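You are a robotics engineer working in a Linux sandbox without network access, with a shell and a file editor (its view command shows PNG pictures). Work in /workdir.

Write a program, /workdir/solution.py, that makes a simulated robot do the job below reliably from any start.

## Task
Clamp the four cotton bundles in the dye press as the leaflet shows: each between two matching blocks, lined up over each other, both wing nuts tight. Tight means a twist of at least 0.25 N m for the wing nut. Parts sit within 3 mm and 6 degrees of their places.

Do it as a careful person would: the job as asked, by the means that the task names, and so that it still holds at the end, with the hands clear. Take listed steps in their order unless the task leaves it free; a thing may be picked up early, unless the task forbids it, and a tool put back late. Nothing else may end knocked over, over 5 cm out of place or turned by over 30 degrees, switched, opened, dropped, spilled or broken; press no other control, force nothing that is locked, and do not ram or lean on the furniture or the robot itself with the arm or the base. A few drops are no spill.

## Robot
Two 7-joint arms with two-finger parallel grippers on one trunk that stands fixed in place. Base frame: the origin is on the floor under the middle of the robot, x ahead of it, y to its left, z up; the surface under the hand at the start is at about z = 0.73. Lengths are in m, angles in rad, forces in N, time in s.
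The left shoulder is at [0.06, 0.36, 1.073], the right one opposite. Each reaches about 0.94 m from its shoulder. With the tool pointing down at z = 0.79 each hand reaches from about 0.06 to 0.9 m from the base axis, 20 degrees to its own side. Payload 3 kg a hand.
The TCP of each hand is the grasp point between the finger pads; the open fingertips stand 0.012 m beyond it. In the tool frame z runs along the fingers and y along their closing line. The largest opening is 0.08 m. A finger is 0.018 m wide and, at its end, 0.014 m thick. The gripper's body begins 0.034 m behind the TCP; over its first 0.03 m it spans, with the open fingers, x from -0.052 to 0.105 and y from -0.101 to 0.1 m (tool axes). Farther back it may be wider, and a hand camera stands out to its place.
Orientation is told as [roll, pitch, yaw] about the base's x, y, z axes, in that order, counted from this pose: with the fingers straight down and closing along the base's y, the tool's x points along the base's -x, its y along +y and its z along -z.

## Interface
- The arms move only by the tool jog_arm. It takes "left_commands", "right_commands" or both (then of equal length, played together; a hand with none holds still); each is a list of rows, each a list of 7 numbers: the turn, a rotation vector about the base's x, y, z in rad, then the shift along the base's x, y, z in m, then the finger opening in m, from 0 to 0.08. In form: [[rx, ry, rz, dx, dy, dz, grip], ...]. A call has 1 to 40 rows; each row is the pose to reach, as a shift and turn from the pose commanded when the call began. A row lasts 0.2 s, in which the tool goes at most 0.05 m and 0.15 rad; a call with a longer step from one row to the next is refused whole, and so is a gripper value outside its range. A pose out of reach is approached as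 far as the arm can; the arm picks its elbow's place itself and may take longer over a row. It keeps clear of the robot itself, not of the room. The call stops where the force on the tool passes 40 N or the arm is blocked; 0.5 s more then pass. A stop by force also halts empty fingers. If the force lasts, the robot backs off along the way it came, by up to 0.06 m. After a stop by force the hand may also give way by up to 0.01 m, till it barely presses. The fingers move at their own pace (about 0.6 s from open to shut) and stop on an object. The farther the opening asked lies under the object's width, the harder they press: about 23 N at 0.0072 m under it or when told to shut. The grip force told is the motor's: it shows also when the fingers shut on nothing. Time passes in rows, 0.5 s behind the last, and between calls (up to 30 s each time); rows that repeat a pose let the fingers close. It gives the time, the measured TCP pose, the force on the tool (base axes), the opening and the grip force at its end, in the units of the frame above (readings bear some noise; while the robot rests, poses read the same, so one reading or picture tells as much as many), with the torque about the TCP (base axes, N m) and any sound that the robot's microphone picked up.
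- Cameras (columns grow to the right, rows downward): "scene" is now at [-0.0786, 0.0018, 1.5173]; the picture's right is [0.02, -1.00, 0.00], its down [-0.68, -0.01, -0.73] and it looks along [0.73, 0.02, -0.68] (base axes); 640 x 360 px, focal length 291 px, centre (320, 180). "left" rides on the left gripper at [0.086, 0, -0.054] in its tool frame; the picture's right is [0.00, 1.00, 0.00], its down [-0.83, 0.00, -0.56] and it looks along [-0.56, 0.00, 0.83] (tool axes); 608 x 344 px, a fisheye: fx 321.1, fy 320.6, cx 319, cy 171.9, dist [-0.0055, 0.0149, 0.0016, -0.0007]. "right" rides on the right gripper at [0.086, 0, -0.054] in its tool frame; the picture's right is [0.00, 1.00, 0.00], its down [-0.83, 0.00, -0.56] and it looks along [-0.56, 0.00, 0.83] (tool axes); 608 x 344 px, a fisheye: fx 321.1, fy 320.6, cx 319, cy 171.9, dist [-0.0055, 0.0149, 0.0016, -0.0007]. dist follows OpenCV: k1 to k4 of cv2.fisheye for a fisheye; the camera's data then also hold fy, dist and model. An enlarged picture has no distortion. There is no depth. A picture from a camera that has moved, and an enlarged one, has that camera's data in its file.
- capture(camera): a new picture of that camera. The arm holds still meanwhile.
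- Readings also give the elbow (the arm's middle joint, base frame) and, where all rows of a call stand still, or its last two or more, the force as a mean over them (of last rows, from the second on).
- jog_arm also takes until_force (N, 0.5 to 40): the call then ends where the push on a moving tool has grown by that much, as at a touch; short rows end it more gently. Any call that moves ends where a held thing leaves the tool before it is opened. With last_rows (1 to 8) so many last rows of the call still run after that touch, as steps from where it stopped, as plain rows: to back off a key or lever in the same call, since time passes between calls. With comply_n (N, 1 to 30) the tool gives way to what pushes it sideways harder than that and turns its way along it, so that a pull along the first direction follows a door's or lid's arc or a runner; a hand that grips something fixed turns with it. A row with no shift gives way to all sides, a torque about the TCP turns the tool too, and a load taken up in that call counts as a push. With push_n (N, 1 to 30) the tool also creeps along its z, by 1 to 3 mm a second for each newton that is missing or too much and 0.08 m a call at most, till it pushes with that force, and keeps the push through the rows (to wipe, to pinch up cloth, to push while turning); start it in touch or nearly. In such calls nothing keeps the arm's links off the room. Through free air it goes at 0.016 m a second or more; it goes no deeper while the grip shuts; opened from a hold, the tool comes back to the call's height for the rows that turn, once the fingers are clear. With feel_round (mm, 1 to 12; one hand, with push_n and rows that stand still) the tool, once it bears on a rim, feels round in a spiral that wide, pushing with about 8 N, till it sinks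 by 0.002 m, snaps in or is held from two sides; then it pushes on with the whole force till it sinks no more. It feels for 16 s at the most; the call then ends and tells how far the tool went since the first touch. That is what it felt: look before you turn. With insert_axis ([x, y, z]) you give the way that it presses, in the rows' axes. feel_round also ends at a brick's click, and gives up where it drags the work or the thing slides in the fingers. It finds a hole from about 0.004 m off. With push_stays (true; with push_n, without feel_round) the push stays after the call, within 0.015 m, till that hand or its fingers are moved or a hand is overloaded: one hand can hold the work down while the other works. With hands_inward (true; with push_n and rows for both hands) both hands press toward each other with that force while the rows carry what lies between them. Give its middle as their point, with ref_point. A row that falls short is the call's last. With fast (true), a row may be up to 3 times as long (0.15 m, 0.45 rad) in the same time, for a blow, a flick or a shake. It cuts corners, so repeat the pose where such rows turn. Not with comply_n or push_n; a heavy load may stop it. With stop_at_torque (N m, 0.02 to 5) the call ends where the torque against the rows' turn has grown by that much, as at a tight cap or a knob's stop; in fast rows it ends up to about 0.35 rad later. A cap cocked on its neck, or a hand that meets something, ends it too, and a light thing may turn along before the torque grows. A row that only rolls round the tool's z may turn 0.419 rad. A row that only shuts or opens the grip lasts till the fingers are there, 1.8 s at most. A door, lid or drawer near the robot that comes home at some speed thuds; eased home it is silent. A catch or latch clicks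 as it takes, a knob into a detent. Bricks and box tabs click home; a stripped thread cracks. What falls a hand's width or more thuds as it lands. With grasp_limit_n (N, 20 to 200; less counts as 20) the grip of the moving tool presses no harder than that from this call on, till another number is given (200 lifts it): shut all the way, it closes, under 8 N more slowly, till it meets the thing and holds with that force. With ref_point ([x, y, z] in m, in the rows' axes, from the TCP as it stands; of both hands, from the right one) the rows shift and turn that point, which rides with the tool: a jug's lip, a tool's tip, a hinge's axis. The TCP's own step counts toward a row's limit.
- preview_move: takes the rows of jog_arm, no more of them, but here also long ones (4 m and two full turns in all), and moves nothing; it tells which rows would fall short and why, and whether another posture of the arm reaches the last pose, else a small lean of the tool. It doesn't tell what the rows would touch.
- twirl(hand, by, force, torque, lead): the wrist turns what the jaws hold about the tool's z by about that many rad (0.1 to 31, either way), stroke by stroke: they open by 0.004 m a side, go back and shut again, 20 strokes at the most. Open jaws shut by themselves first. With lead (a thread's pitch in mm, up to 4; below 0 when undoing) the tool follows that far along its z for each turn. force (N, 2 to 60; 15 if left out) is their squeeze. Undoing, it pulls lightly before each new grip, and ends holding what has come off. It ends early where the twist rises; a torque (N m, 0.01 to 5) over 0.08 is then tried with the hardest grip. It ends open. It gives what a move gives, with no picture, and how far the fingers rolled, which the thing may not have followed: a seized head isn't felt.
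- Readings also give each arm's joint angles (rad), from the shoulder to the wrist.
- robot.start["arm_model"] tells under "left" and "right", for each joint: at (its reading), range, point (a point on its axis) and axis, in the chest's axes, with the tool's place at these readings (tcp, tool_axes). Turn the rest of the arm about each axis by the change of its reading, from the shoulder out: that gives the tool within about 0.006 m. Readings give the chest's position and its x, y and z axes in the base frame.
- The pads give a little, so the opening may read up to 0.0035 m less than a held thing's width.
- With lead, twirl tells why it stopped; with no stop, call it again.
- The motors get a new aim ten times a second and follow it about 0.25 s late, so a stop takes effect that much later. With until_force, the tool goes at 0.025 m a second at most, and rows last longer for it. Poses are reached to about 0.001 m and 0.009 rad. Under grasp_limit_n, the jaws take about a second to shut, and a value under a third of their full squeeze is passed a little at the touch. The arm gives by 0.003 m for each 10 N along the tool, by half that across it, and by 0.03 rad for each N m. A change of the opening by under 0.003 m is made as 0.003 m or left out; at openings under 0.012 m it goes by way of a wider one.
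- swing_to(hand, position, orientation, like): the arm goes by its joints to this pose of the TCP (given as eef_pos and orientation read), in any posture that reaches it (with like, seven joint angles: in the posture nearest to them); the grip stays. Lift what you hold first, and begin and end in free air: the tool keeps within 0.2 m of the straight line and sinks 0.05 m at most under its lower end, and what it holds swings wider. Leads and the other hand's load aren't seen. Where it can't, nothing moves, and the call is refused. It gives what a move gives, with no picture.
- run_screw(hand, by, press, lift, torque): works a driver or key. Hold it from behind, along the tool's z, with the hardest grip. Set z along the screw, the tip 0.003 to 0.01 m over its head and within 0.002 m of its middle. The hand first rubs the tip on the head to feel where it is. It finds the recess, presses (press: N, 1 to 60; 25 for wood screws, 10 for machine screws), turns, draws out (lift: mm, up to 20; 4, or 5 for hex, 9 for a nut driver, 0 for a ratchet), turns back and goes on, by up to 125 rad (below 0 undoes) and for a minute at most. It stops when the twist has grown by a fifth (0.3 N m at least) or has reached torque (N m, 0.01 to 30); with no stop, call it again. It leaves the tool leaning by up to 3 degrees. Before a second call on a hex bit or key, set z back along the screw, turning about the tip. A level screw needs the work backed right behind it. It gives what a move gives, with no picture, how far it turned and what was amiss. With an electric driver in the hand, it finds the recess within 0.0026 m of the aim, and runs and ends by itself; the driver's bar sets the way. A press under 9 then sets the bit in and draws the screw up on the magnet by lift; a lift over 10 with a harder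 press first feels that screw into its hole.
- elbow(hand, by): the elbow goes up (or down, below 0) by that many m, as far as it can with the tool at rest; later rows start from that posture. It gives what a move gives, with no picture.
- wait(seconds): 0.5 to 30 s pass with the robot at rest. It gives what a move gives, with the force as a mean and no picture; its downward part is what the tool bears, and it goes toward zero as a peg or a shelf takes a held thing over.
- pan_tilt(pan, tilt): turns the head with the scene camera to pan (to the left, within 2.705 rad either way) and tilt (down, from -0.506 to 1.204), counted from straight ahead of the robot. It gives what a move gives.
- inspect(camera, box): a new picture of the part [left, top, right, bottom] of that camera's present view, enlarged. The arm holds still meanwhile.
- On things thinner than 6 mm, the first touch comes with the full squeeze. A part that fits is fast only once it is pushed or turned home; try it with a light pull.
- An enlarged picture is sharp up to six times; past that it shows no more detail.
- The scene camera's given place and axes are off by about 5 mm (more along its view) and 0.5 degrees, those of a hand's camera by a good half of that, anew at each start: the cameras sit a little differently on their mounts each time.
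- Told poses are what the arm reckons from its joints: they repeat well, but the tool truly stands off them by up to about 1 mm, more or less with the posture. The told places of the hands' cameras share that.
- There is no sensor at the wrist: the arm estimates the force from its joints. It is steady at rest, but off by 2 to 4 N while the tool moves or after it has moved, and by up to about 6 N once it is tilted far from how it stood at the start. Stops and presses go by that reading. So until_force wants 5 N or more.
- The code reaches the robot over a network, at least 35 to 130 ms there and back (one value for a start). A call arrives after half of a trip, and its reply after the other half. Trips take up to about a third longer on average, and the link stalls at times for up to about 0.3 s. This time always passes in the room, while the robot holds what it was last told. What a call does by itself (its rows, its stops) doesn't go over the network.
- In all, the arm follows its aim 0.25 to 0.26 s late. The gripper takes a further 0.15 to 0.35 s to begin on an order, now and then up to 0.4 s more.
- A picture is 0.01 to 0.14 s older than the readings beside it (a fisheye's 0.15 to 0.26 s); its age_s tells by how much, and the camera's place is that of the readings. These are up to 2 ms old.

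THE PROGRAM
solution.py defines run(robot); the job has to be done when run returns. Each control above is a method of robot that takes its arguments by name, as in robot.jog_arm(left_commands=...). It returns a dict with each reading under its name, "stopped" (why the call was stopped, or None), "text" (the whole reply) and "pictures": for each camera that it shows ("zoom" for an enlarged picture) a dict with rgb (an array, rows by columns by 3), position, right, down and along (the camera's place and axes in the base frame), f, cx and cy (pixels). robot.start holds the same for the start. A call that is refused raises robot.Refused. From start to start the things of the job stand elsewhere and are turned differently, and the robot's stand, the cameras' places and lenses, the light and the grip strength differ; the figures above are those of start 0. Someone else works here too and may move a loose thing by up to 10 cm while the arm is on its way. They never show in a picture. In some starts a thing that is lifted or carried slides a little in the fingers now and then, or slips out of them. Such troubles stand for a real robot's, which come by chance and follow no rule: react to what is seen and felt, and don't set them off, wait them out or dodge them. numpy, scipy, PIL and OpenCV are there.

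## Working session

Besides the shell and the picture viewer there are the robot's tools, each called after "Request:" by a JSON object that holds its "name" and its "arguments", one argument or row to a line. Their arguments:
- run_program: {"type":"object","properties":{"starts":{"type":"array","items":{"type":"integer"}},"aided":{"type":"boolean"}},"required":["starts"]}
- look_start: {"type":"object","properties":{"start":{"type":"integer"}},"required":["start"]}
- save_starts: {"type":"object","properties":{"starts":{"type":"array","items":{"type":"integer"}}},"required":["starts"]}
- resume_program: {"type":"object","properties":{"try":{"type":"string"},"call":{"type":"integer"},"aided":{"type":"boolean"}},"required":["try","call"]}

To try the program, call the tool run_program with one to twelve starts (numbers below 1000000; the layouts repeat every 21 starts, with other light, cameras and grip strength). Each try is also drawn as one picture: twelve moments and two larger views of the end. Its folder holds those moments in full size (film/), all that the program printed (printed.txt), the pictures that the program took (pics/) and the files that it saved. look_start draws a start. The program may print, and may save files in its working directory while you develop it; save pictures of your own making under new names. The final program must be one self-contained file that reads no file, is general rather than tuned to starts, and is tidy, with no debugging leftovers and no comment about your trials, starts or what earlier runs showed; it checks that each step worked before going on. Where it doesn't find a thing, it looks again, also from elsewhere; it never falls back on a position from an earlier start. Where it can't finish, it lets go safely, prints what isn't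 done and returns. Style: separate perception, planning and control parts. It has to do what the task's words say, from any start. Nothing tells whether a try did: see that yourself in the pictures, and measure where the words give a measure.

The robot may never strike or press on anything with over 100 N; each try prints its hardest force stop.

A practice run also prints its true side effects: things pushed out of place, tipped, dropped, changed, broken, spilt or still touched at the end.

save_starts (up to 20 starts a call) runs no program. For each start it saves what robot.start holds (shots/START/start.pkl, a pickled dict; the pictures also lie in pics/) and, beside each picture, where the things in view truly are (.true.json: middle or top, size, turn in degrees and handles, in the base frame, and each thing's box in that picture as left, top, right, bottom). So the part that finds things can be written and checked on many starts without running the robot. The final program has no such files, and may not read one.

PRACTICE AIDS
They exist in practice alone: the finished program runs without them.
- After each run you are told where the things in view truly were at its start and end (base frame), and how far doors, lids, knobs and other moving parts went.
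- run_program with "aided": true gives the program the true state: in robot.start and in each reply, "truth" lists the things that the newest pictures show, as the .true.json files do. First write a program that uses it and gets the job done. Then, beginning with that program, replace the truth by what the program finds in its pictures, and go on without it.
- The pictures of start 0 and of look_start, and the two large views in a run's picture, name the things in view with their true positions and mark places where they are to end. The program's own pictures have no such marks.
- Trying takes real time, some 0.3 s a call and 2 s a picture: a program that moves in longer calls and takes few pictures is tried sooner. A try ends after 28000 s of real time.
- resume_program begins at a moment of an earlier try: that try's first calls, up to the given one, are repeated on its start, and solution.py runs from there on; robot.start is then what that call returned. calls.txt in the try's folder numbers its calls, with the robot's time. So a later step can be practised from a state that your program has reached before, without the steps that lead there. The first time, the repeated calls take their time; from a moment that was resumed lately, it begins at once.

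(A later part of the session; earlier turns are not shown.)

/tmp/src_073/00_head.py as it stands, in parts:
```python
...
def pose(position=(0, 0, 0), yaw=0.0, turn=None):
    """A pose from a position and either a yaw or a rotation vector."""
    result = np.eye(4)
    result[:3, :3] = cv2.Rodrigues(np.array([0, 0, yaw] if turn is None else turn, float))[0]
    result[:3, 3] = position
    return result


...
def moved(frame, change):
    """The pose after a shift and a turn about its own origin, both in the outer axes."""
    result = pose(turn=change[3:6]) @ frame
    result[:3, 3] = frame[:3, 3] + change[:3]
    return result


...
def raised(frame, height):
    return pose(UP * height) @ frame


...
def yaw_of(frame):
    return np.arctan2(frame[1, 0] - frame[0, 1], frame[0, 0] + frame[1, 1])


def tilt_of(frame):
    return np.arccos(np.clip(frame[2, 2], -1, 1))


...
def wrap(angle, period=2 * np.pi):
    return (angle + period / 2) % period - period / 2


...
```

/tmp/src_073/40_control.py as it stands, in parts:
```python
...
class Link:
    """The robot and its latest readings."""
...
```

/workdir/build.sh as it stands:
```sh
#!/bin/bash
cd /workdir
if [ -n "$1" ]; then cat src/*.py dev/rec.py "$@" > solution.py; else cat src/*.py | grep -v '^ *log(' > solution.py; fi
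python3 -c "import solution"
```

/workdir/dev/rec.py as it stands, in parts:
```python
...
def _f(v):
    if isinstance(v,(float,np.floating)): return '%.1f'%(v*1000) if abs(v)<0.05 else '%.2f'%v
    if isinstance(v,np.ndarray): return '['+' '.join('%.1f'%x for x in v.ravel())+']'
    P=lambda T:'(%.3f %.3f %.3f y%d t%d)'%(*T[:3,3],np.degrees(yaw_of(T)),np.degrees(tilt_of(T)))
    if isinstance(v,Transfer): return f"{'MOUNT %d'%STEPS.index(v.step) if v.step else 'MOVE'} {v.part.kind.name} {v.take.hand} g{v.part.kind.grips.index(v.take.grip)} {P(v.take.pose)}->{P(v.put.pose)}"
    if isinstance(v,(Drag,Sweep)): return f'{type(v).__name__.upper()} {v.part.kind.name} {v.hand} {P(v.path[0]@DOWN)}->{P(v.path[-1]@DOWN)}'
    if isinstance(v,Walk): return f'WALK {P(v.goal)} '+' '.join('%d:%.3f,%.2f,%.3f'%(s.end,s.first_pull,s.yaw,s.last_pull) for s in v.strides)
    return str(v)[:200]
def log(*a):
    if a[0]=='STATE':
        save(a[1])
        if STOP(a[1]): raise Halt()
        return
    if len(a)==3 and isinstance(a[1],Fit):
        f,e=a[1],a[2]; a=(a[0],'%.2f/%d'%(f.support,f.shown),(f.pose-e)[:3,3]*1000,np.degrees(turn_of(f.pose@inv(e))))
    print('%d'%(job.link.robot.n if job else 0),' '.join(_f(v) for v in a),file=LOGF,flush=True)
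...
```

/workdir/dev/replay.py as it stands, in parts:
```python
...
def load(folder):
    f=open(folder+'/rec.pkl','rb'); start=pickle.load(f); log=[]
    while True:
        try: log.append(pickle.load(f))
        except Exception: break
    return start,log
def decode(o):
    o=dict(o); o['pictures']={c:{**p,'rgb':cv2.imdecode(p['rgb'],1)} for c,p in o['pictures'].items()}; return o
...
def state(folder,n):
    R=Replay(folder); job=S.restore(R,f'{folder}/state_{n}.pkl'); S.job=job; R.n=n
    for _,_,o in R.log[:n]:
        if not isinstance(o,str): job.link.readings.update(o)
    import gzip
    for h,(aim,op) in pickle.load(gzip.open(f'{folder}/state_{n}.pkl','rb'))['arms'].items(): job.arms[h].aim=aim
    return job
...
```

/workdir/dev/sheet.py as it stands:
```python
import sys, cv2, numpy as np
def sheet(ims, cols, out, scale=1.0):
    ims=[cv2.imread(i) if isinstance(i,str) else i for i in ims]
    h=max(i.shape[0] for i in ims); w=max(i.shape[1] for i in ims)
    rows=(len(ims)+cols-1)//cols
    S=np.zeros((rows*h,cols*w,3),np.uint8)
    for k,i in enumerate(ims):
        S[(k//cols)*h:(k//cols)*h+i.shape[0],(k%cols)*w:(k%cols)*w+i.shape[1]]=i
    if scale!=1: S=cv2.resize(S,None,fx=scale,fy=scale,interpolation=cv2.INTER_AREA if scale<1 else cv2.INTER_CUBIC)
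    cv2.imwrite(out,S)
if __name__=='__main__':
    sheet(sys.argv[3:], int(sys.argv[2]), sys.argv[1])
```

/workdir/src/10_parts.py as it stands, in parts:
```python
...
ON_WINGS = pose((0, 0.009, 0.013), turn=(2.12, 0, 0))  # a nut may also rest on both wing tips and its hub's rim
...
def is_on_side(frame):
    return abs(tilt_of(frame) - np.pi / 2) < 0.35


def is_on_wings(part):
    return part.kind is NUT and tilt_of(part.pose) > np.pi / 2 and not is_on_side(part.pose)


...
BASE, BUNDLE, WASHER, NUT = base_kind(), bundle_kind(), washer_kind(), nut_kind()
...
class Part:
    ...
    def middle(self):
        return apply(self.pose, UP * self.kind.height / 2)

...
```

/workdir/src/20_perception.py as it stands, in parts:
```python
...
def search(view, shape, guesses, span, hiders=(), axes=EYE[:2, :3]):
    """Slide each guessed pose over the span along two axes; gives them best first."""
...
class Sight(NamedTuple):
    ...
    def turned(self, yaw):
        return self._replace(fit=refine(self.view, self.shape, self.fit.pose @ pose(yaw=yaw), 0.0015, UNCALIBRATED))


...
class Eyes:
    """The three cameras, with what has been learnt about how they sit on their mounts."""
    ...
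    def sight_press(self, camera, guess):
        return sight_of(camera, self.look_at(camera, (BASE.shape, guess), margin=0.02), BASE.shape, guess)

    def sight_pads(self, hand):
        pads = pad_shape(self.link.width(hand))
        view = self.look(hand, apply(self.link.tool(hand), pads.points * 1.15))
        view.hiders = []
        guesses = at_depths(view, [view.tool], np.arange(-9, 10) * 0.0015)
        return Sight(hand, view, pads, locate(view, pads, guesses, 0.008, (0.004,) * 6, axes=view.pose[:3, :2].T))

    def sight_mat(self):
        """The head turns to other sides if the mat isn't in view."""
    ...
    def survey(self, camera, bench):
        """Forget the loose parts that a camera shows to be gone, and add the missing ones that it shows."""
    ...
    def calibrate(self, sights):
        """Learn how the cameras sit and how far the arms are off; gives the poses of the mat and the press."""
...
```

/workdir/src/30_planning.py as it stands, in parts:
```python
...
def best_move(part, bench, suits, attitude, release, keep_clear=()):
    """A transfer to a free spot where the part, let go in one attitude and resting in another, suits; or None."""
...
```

```bash
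cd /workdir && cat > /tmp/a.py <<'EOF'
import sys,glob,re; sys.path.insert(0,'dev')
from replay import *
sup=[]
S.log=lambda *a:sup.append(a) if a[0]=='calibration' or 'nut' in a[0] else None
for folder in sys.argv[1:]:
    start,L=load(folder); txt=open(folder+'/log.txt').read(); n=int(re.search(r'(\d+) calibration',txt)[1])
    idx=[i for i in range(n) if L[i][0] in('inspect','capture')]; idx=idx[:2]+idx[-7:]
    n0=min(int(p.split('state_')[1][:-4]) for p in glob.glob(folder+'/state_*')); job=state(folder,n0); true=job.bench.press; old=[p for p in job.bench.loose if p.kind is S.NUT]
    res=[]
    for flip in (0,np.pi):
        class R:
            Refused=KeyError; k=0
            def __getattr__(s,name):
                def f(**kw):
                    rd=dict(start)
                    for i in range(idx[s.k]+1): rd.update(L[i][2])
                    s.k+=1; return decode(rd)
                return f
        r=R(); r.start=start; e=S.Eyes(S.Link(r)); press=S.moved(true@S.pose(yaw=flip),(0.006,-0.004,0,0,0,0.008))
        mat=e.sight_mat(); sights=[e.sight_press('scene',press)]; pads=[]; press=sights[0].place
        for h in S.HANDS: sights+=[e.sight_press(h,press),e.sight_press(h,press)]; pads.append(e.sight_pads(h))
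        ew=[[s.turned(y) for s in sights] for y in (0,np.pi)]; sc=[np.mean([s.fit.support for s in w]) for w in ew]
        sup.clear(); m,p=e.calibrate([mat,*ew[int(np.argmax(sc))],*pads])
        res.append('%.2f/%.2f min %d d %.1f yaw %.1f'%(*sc,sup[0][1].min(),S.norm((p-true)[:3,3])*1000,np.degrees(S.wrap(S.yaw_of(p)-S.yaw_of(true)))))
    job.link.robot.n=n; job.bench.loose=[]
    while L[job.link.robot.n][0]!='inspect': job.link.robot.n+=1
    job.link.moved=False; sup.clear()
    try: job.eyes.survey('scene',job.bench)
    except End as x: print(x)
    print(folder[5:],*res,[round(np.degrees(S.tilt_of(p.pose))) for p in old],[(round(np.degrees(S.tilt_of(a[1].pose))),round(a[1].support,2)) for a in sup],len(job.bench.loose),sep=' | ',flush=True)
EOF
ls -d runs/073* >> /tmp/list; export OMP_NUM_THREADS=1
timeout 570 python3 /tmp/a.py $(head -15 /tmp/list) > /tmp/t1.txt 2>&1 & timeout 570 python3 /tmp/a.py $(tail -n +16 /tmp/list) > /tmp/t2.txt 2>&1; wait; cat /tmp/t1.txt /tmp/t2.txt | grep -v "box differs"
```

```text
069_start105 | 0.97/0.82 min 96 d 0.0 yaw 0.0 | 0.82/0.97 min 96 d 0.0 yaw 0.0 | [0, 0] | [(0, np.float64(0.91)), (0, np.float64(0.95))] | 18
069_start106 | 0.98/0.82 min 91 d 0.0 yaw -0.0 | 0.82/0.98 min 91 d 0.0 yaw 0.0 | [89, 90] | [(89, np.float64(0.79)), (90, np.float64(0.82))] | 18
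069_start108 | 0.95/0.80 min 87 d 0.0 yaw -0.0 | 0.80/0.95 min 87 d 0.0 yaw -0.0 | [0, 0] | [(0, np.float64(0.92)), (0, np.float64(0.92))] | 18
069_start109 | 0.97/0.83 min 95 d 0.0 yaw -0.0 | 0.83/0.97 min 95 d 0.0 yaw -0.0 | [0, 90] | [(0, np.float64(0.83)), (90, np.float64(0.79))] | 18
069_start111 | 0.95/0.80 min 87 d 0.0 yaw -0.0 | 0.80/0.95 min 87 d 0.0 yaw -0.0 | [0, 89] | [(0, np.float64(0.89)), (89, np.float64(0.84))] | 18
069_start114 | 0.94/0.79 min 81 d 0.0 yaw 0.0 | 0.79/0.94 min 81 d 0.0 yaw 0.0 | [0, 90] | [(0, np.float64(0.9)), (90, np.float64(0.84))] | 18
069_start115 | 0.97/0.82 min 89 d 0.0 yaw -0.0 | 0.82/0.97 min 89 d 0.0 yaw -0.0 | [0, 0] | [(0, np.float64(0.91)), (0, np.float64(0.89))] | 18
069_start117 | 0.97/0.81 min 89 d 0.0 yaw 0.0 | 0.82/0.97 min 89 d 0.0 yaw 0.0 | [0, 90] | [(0, np.float64(0.89)), (90, np.float64(0.91))] | 18
070_start107 | 0.94/0.80 min 84 d 0.0 yaw -0.0 | 0.80/0.94 min 84 d 0.0 yaw 0.0 | [0, 90] | [(0, np.float64(0.88)), (90, np.float64(0.87))] | 18
070_start110 | 0.98/0.83 min 96 d 0.0 yaw -0.0 | 0.83/0.98 min 96 d 0.0 yaw 0.0 | [90, 89] | [(90, np.float64(0.82)), (89, np.float64(0.84))] | 18
070_start112 | 0.97/0.82 min 95 d 0.0 yaw 0.0 | 0.82/0.97 min 95 d 0.0 yaw -0.0 | [0, 90] | [(0, np.float64(0.87)), (90, np.float64(0.73))] | 18
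070_start113 | 0.97/0.81 min 95 d 0.0 yaw -0.0 | 0.81/0.97 min 95 d 0.0 yaw -0.0 | [90, 91] | [(90, np.float64(0.86)), (91, np.float64(0.75))] | 18
070_start116 | 0.97/0.82 min 96 d 0.0 yaw -0.0 | 0.82/0.97 min 96 d 0.0 yaw -0.0 | [90, 92] | [(90, np.float64(0.88)), (92, np.float64(0.78))] | 18
070_start117 | 0.97/0.81 min 94 d 0.0 yaw 0.0 | 0.81/0.97 min 94 d 0.0 yaw 0.0 | [0, 90] | [(0, np.float64(0.91)), (90, np.float64(0.9))] | 18
070_start118 | 0.98/0.83 min 95 d 0.0 yaw 0.0 | 0.83/0.98 min 95 d 0.0 yaw 0.0 | [0, 91] | [(0, np.float64(0.87)), (91, np.float64(0.87))] | 18
070_start138 | 0.96/0.80 min 94 d 0.0 yaw 0.0 | 0.80/0.96 min 94 d 0.0 yaw 0.0 | [0, 90] | [(0, np.float64(0.92)), (90, np.float64(0.9))] | 18
072_start126 | 0.98/0.84 min 95 d 0.0 yaw 0.0 | 0.84/0.98 min 95 d 0.0 yaw 0.0 | [0, 0] | [(0, np.float64(0.87)), (0, np.float64(0.85))] | 18
072_start127 | 0.97/0.82 min 95 d 0.0 yaw 0.0 | 0.82/0.97 min 95 d 0.0 yaw 0.0 | [90, 90] | [(90, np.float64(0.75)), (90, np.float64(0.78))] | 18
072_start130 | 0.97/0.82 min 95 d 0.0 yaw -0.0 | 0.82/0.97 min 95 d 0.0 yaw -0.0 | [0, 89] | [(0, np.float64(0.89)), (89, np.float64(0.84))] | 18
072_start131 | 0.98/0.82 min 95 d 0.0 yaw 0.0 | 0.82/0.98 min 95 d 0.0 yaw -0.0 | [90, 90] | [(90, np.float64(0.82)), (90, np.float64(0.82))] | 18
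072_start133 | 0.97/0.81 min 94 d 0.0 yaw -0.0 | 0.82/0.97 min 94 d 0.0 yaw -0.0 | [0, 90] | [(0, np.float64(0.95)), (90, np.float64(0.92))] | 18
072_start136 | 0.97/0.80 min 89 d 0.0 yaw 0.0 | 0.80/0.96 min 89 d 0.0 yaw 0.0 | [0, 0] | [(0, np.float64(0.9)), (0, np.float64(0.92))] | 18
073_start128 | 0.94/0.79 min 85 d 0.0 yaw 0.0 | 0.79/0.94 min 85 d 0.0 yaw 0.0 | [0, 89] | [(0, np.float64(0.88)), (89, np.float64(0.81))] | 18
073_start129 | 0.98/0.83 min 96 d 0.0 yaw -0.0 | 0.82/0.98 min 96 d 0.0 yaw -0.0 | [0, 0] | [(0, np.float64(0.91)), (0, np.float64(0.93))] | 18
073_start132 | 0.95/0.80 min 86 d 0.0 yaw -0.0 | 0.80/0.95 min 86 d 0.0 yaw -0.0 | [0, 91] | [(0, np.float64(0.87)), (91, np.float64(0.85))] | 18
073_start134 | 0.97/0.81 min 93 d 0.0 yaw 0.0 | 0.81/0.97 min 93 d 0.0 yaw 0.0 | [90, 90] | [(90, np.float64(0.87)), (90, np.float64(0.76))] | 18
073_start135 | 0.79/0.92 min 84 d 0.0 yaw -180.0 | 0.92/0.77 min 84 d 0.0 yaw -180.0 | [0, 90] | [(0, np.float64(0.88)), (90, np.float64(0.86))] | 18
073_start137 | 0.98/0.82 min 96 d 0.0 yaw 0.0 | 0.82/0.98 min 96 d 0.0 yaw 0.0 | [90, 95] | [(90, np.float64(0.87))] | 17
073_start139 | 0.97/0.83 min 92 d 0.0 yaw 0.0 | 0.83/0.97 min 92 d 0.0 yaw 0.0 | [0, 90] | [(0, np.float64(0.91)), (90, np.float64(0.86))] | 18
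073_start157 | 0.97/0.81 min 89 d 0.0 yaw -0.0 | 0.81/0.97 min 89 d 0.0 yaw -0.0 | [0, 0] | [(0, np.float64(0.84)), (0, np.float64(0.9))] | 18
```

```bash
cd /workdir && cat > dev/t_topple.py <<'EOF'
MOST_SETBACKS=6
_na=next_action; _n=[0]
STOP=lambda job: len(job.bench.stack)>=1
def next_action(bench):
    if _n[0]<2 and not any(is_on_wings(p) for p in bench.loose):
        nuts=sorted([p for p in bench.loose if p.kind is NUT and is_on_side(p.pose)],key=lambda p:p.middle[1]*(-1)**_n[0])
        _n[0]+=1
        for p in nuts:
            t=best_move(p,bench,lambda r:True,ON_WINGS,raised(ON_WINGS,0.009))
            if t: return t
    return _na(bench)
EOF
./build.sh dev/t_topple.py; cat > /tmp/a.py <<'EOF'
import sys; sys.path.insert(0,'dev')
from replay import *
import time
S.log=lambda *a:print('  ',*map(S._f,a))
for folder,n in (('runs/073_start128',520),):
    job=state(folder,n); t=time.time(); print(S._f(S._na(job.bench)),time.time()-t)
EOF
python3 /tmp/a.py; grep -E "ACTION|TROUBLE|missing|wing nut" runs/070_start112/log.txt | tail -12 | cut -c1-120
```

```text
SWEEP wing nut right (0.780 -0.376 0.761 y-173 t0)->(0.750 -0.379 0.761 y-173 t0) 0.13996195793151855
667 TROUBLE no way to get the wing nut to its place 
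676 missing ['wing nut']
681 missing ['wing nut']
686 missing ['wing nut']
693 missing ['wing nut']
697 missing ['wing nut']
707 missing ['wing nut']
712 missing ['wing nut']
718 missing ['wing nut']
728 missing ['wing nut']
736 ACTION MOVE wing nut left g1 (0.717 0.131 0.875 y-57 t1)->(0.635 0.142 0.739 y-60 t0)
741 TROUBLE the wing nut isn't where it was expected 
```

Request:
{"name": "run_program", "arguments": {
  "starts": [148,152],
  "aided": true
}}

```text
start 148: the program ran to its end; ended at 221 s after 147 calls; force stops 0; side effects: none; picture: runs/074_start148/film.png
truly, at the start (base frame, m): press base middle [0.72, 0.054, 0.817], turned -90.0 degrees; middle board middle [0.778, 0.355, 0.745], turned -90.0 degrees; clamp bar middle [0.782, -0.245, 0.746], turned -90.0 degrees; triangle block middle [0.592, 0.302, 0.746], turned -90.0 degrees; triangle block middle [0.682, 0.223, 0.746], turned -120.0 degrees; cotton bundle middle [0.587, -0.187, 0.748], turned -96.0 degrees; hexagon block middle [0.677, 0.459, 0.746], turned -65.0 degrees; hexagon block middle [0.588, 0.38, 0.746], turned -95.0 degrees; cotton bundle middle [0.588, -0.287, 0.748], turned -92.0 degrees; round block middle [0.678, 0.303, 0.746], turned -40.0 degrees; round block middle [0.589, 0.224, 0.746], turned -70.0 degrees; cotton bundle middle [0.682, -0.186, 0.748], turned -88.0 degrees; square block middle [0.587, 0.458, 0.746], turned -15.0 degrees; square block middle [0.678, 0.381, 0.746], turned -45.0 degrees; cotton bundle middle [0.683, -0.286, 0.748], turned -84.0 degrees; thick washer middle [0.637, -0.045, 0.743], turned 179.0 degrees
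truly, at the end (base frame, m): press base middle [0.72, 0.054, 0.817], turned -90.0 degrees; middle board middle [0.778, 0.355, 0.745], turned -90.0 degrees; clamp bar middle [0.782, -0.245, 0.746], turned -90.0 degrees; triangle block middle [0.724, 0.096, 0.767], turned -91.0 degrees; triangle block middle [0.682, 0.223, 0.746], turned -120.0 degrees; cotton bundle middle [0.587, -0.187, 0.748], turned -96.0 degrees; hexagon block middle [0.677, 0.459, 0.746], turned -65.0 degrees; hexagon block middle [0.588, 0.38, 0.746], turned -95.0 degrees; cotton bundle middle [0.588, -0.287, 0.748], turned -92.0 degrees; round block middle [0.678, 0.303, 0.746], turned -40.0 degrees; round block middle [0.589, 0.224, 0.746], turned -70.0 degrees; cotton bundle middle [0.682, -0.186, 0.748], turned -88.0 degrees; square block middle [0.587, 0.458, 0.746], turned -15.0 degrees; square block middle [0.678, 0.381, 0.746], turned -45.0 degrees; cotton bundle middle [0.683, -0.286, 0.748], turned -84.0 degrees; thick washer middle [0.629, -0.023, 0.743], turned 179.0 degrees
Looking again: the wing nut isn't where it was expected
Looking again: the wing nut isn't where it was expected
halted at 1
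cpu 34

start 152: the program ran to its end; ended at 209 s after 136 calls; force stops 0; side effects: none; picture: runs/074_start152/film.png
truly, at the start (base frame, m): press base middle [0.673, -0.042, 0.817], turned -90.0 degrees; middle board middle [0.732, 0.258, 0.745], turned -90.0 degrees; clamp bar middle [0.734, -0.342, 0.746], turned -90.0 degrees; triangle block middle [0.546, 0.207, 0.746], turned -90.0 degrees; triangle block middle [0.636, 0.127, 0.746], turned -120.0 degrees; cotton bundle middle [0.539, -0.282, 0.748], turned -96.0 degrees; hexagon block middle [0.632, 0.363, 0.746], turned -65.0 degrees; hexagon block middle [0.542, 0.285, 0.746], turned -95.0 degrees; cotton bundle middle [0.539, -0.382, 0.748], turned -92.0 degrees; round block middle [0.632, 0.207, 0.746], turned -40.0 degrees; round block middle [0.542, 0.129, 0.746], turned -70.0 degrees; cotton bundle middle [0.634, -0.282, 0.748], turned -88.0 degrees; square block middle [0.542, 0.363, 0.746], turned -15.0 degrees; square block middle [0.632, 0.285, 0.746], turned -45.0 degrees; cotton bundle middle [0.634, -0.382, 0.748], turned -84.0 degrees; thick washer middle [0.534, -0.031, 0.743], turned 19.0 degrees
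truly, at the end (base frame, m): press base middle [0.673, -0.042, 0.817], turned -90.0 degrees; middle board middle [0.732, 0.258, 0.745], turned -90.0 degrees; clamp bar middle [0.734, -0.342, 0.746], turned -90.0 degrees; triangle block middle [0.678, 0.0, 0.767], turned -90.0 degrees; triangle block middle [0.636, 0.127, 0.746], turned -120.0 degrees; cotton bundle middle [0.539, -0.282, 0.748], turned -96.0 degrees; hexagon block middle [0.632, 0.363, 0.746], turned -65.0 degrees; hexagon block middle [0.542, 0.285, 0.746], turned -95.0 degrees; cotton bundle middle [0.539, -0.382, 0.748], turned -92.0 degrees; round block middle [0.632, 0.207, 0.746], turned -40.0 degrees; round block middle [0.542, 0.129, 0.746], turned -70.0 degrees; cotton bundle middle [0.634, -0.282, 0.748], turned -88.0 degrees; square block middle [0.542, 0.363, 0.746], turned -15.0 degrees; square block middle [0.632, 0.285, 0.746], turned -45.0 degrees; cotton bundle middle [0.634, -0.382, 0.748], turned -84.0 degrees; thick washer middle [0.534, -0.031, 0.743], turned 19.0 degrees
Looking again: the wing nut isn't where it was expected
Looking again: the wing nut isn't where it was expected
halted at 1
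cpu 27
```

```bash
cd /workdir && ls runs | tail -5 && grep -E "ACTION|wing nut|swept|TROUBLE|SWEEP" runs/074_start*/log.txt | cut -c1-220 | head -80
```

```text
073_start137
073_start139
073_start157
074_start148
074_start152
runs/074_start148/log.txt:34 scene wing nut 0.77/159 [573.3 55.2 746.8] [87.2 -27.1 -26.7]
runs/074_start148/log.txt:34 scene wing nut 0.77/158 [590.7 -56.7 746.8] [25.6 -112.7 -113.2]
runs/074_start148/log.txt:34 ACTION MOVE wing nut right g10 (0.591 -0.057 0.747 y-154 t90)->(0.578 -0.072 0.761 y-150 t121)
runs/074_start148/log.txt:52 TROUBLE the wing nut isn't where it was expected 
runs/074_start148/log.txt:62 scene wing nut 0.86/154 [584.9 -75.5 746.8] [16.6 -106.7 -95.7]
runs/074_start148/log.txt:62 ACTION MOVE wing nut left g10 (0.573 0.055 0.747 y-34 t89)->(0.578 0.057 0.761 y-30 t121)
runs/074_start148/log.txt:80 TROUBLE the wing nut isn't where it was expected 
runs/074_start148/log.txt:90 scene wing nut 0.76/160 [574.6 64.8 746.8] [85.5 -30.0 -1.2]
runs/074_start148/log.txt:90 ACTION MOVE washer left g0 (0.637 -0.045 0.739 y0 t0)->(0.629 -0.023 0.739 y0 t0)
runs/074_start148/log.txt:108 ACTION MOVE washer left g0 (0.634 0.161 0.739 y0 t0)->(0.627 0.162 0.739 y0 t0)
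runs/074_start148/log.txt:126 ACTION MOUNT 0 triangle block left g3 (0.588 0.302 0.739 y-89 t0)->(0.720 0.096 0.760 y-89 t0)
runs/074_start152/log.txt:38 scene wing nut 0.83/157 [530.5 -106.0 746.8] [1.9 -125.8 -126.7]
runs/074_start152/log.txt:39 scene wing nut 0.83/158 [529.3 -128.5 746.8] [88.5 17.1 17.4]
runs/074_start152/log.txt:39 ACTION MOVE wing nut right g10 (0.529 -0.128 0.747 y21 t90)->(0.538 -0.150 0.761 y30 t121)
runs/074_start152/log.txt:57 TROUBLE the wing nut isn't where it was expected 
runs/074_start152/log.txt:67 scene wing nut 0.90/166 [529.5 -148.0 746.8] [90.9 13.7 42.7]
runs/074_start152/log.txt:67 ACTION MOVE wing nut right g10 (0.531 -0.106 0.747 y-178 t90)->(0.517 -0.103 0.761 y180 t121)
runs/074_start152/log.txt:85 TROUBLE the wing nut isn't where it was expected 
runs/074_start152/log.txt:95 scene wing nut 0.86/164 [509.2 -106.8 746.8] [-9.3 115.2 110.1]
runs/074_start152/log.txt:95 ACTION MOVE wing nut left g11 (0.530 -0.148 0.747 y35 t90)->(0.534 -0.147 0.747 y0 t90)
runs/074_start152/log.txt:113 ACTION MOUNT 0 triangle block right g3 (0.542 0.208 0.739 y-89 t0)->(0.672 0.001 0.760 y-89 t0)
```

```bash
cd /workdir; cat build.sh; cat dev/t_topple.py; cat dev/t_full.py; wc -l src/*.py
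```

```text
#!/bin/bash
cd /workdir
if [ -n "$1" ]; then cat src/*.py dev/rec.py "$@" > solution.py; else cat src/*.py | grep -v '^ *log(' > solution.py; fi
python3 -c "import solution"
MOST_SETBACKS=6
_na=next_action; _n=[0]
STOP=lambda job: len(job.bench.stack)>=1
def next_action(bench):
    if _n[0]<2 and not any(is_on_wings(p) for p in bench.loose):
        nuts=sorted([p for p in bench.loose if p.kind is NUT and is_on_side(p.pose)],key=lambda p:p.middle[1]*(-1)**_n[0])
        _n[0]+=1
        for p in nuts:
            t=best_move(p,bench,lambda r:True,ON_WINGS,raised(ON_WINGS,0.009))
            if t: return t
    return _na(bench)
MOST_SETBACKS=3
   236 src/00_head.py
   354 src/10_parts.py
   687 src/20_perception.py
   682 src/30_planning.py
   181 src/40_control.py
   430 src/50_job.py
  2570 total
```

```bash
cd /workdir && ./build.sh dev/t_full.py && cp -r src /tmp/src_074
```

```text
(no output)
```

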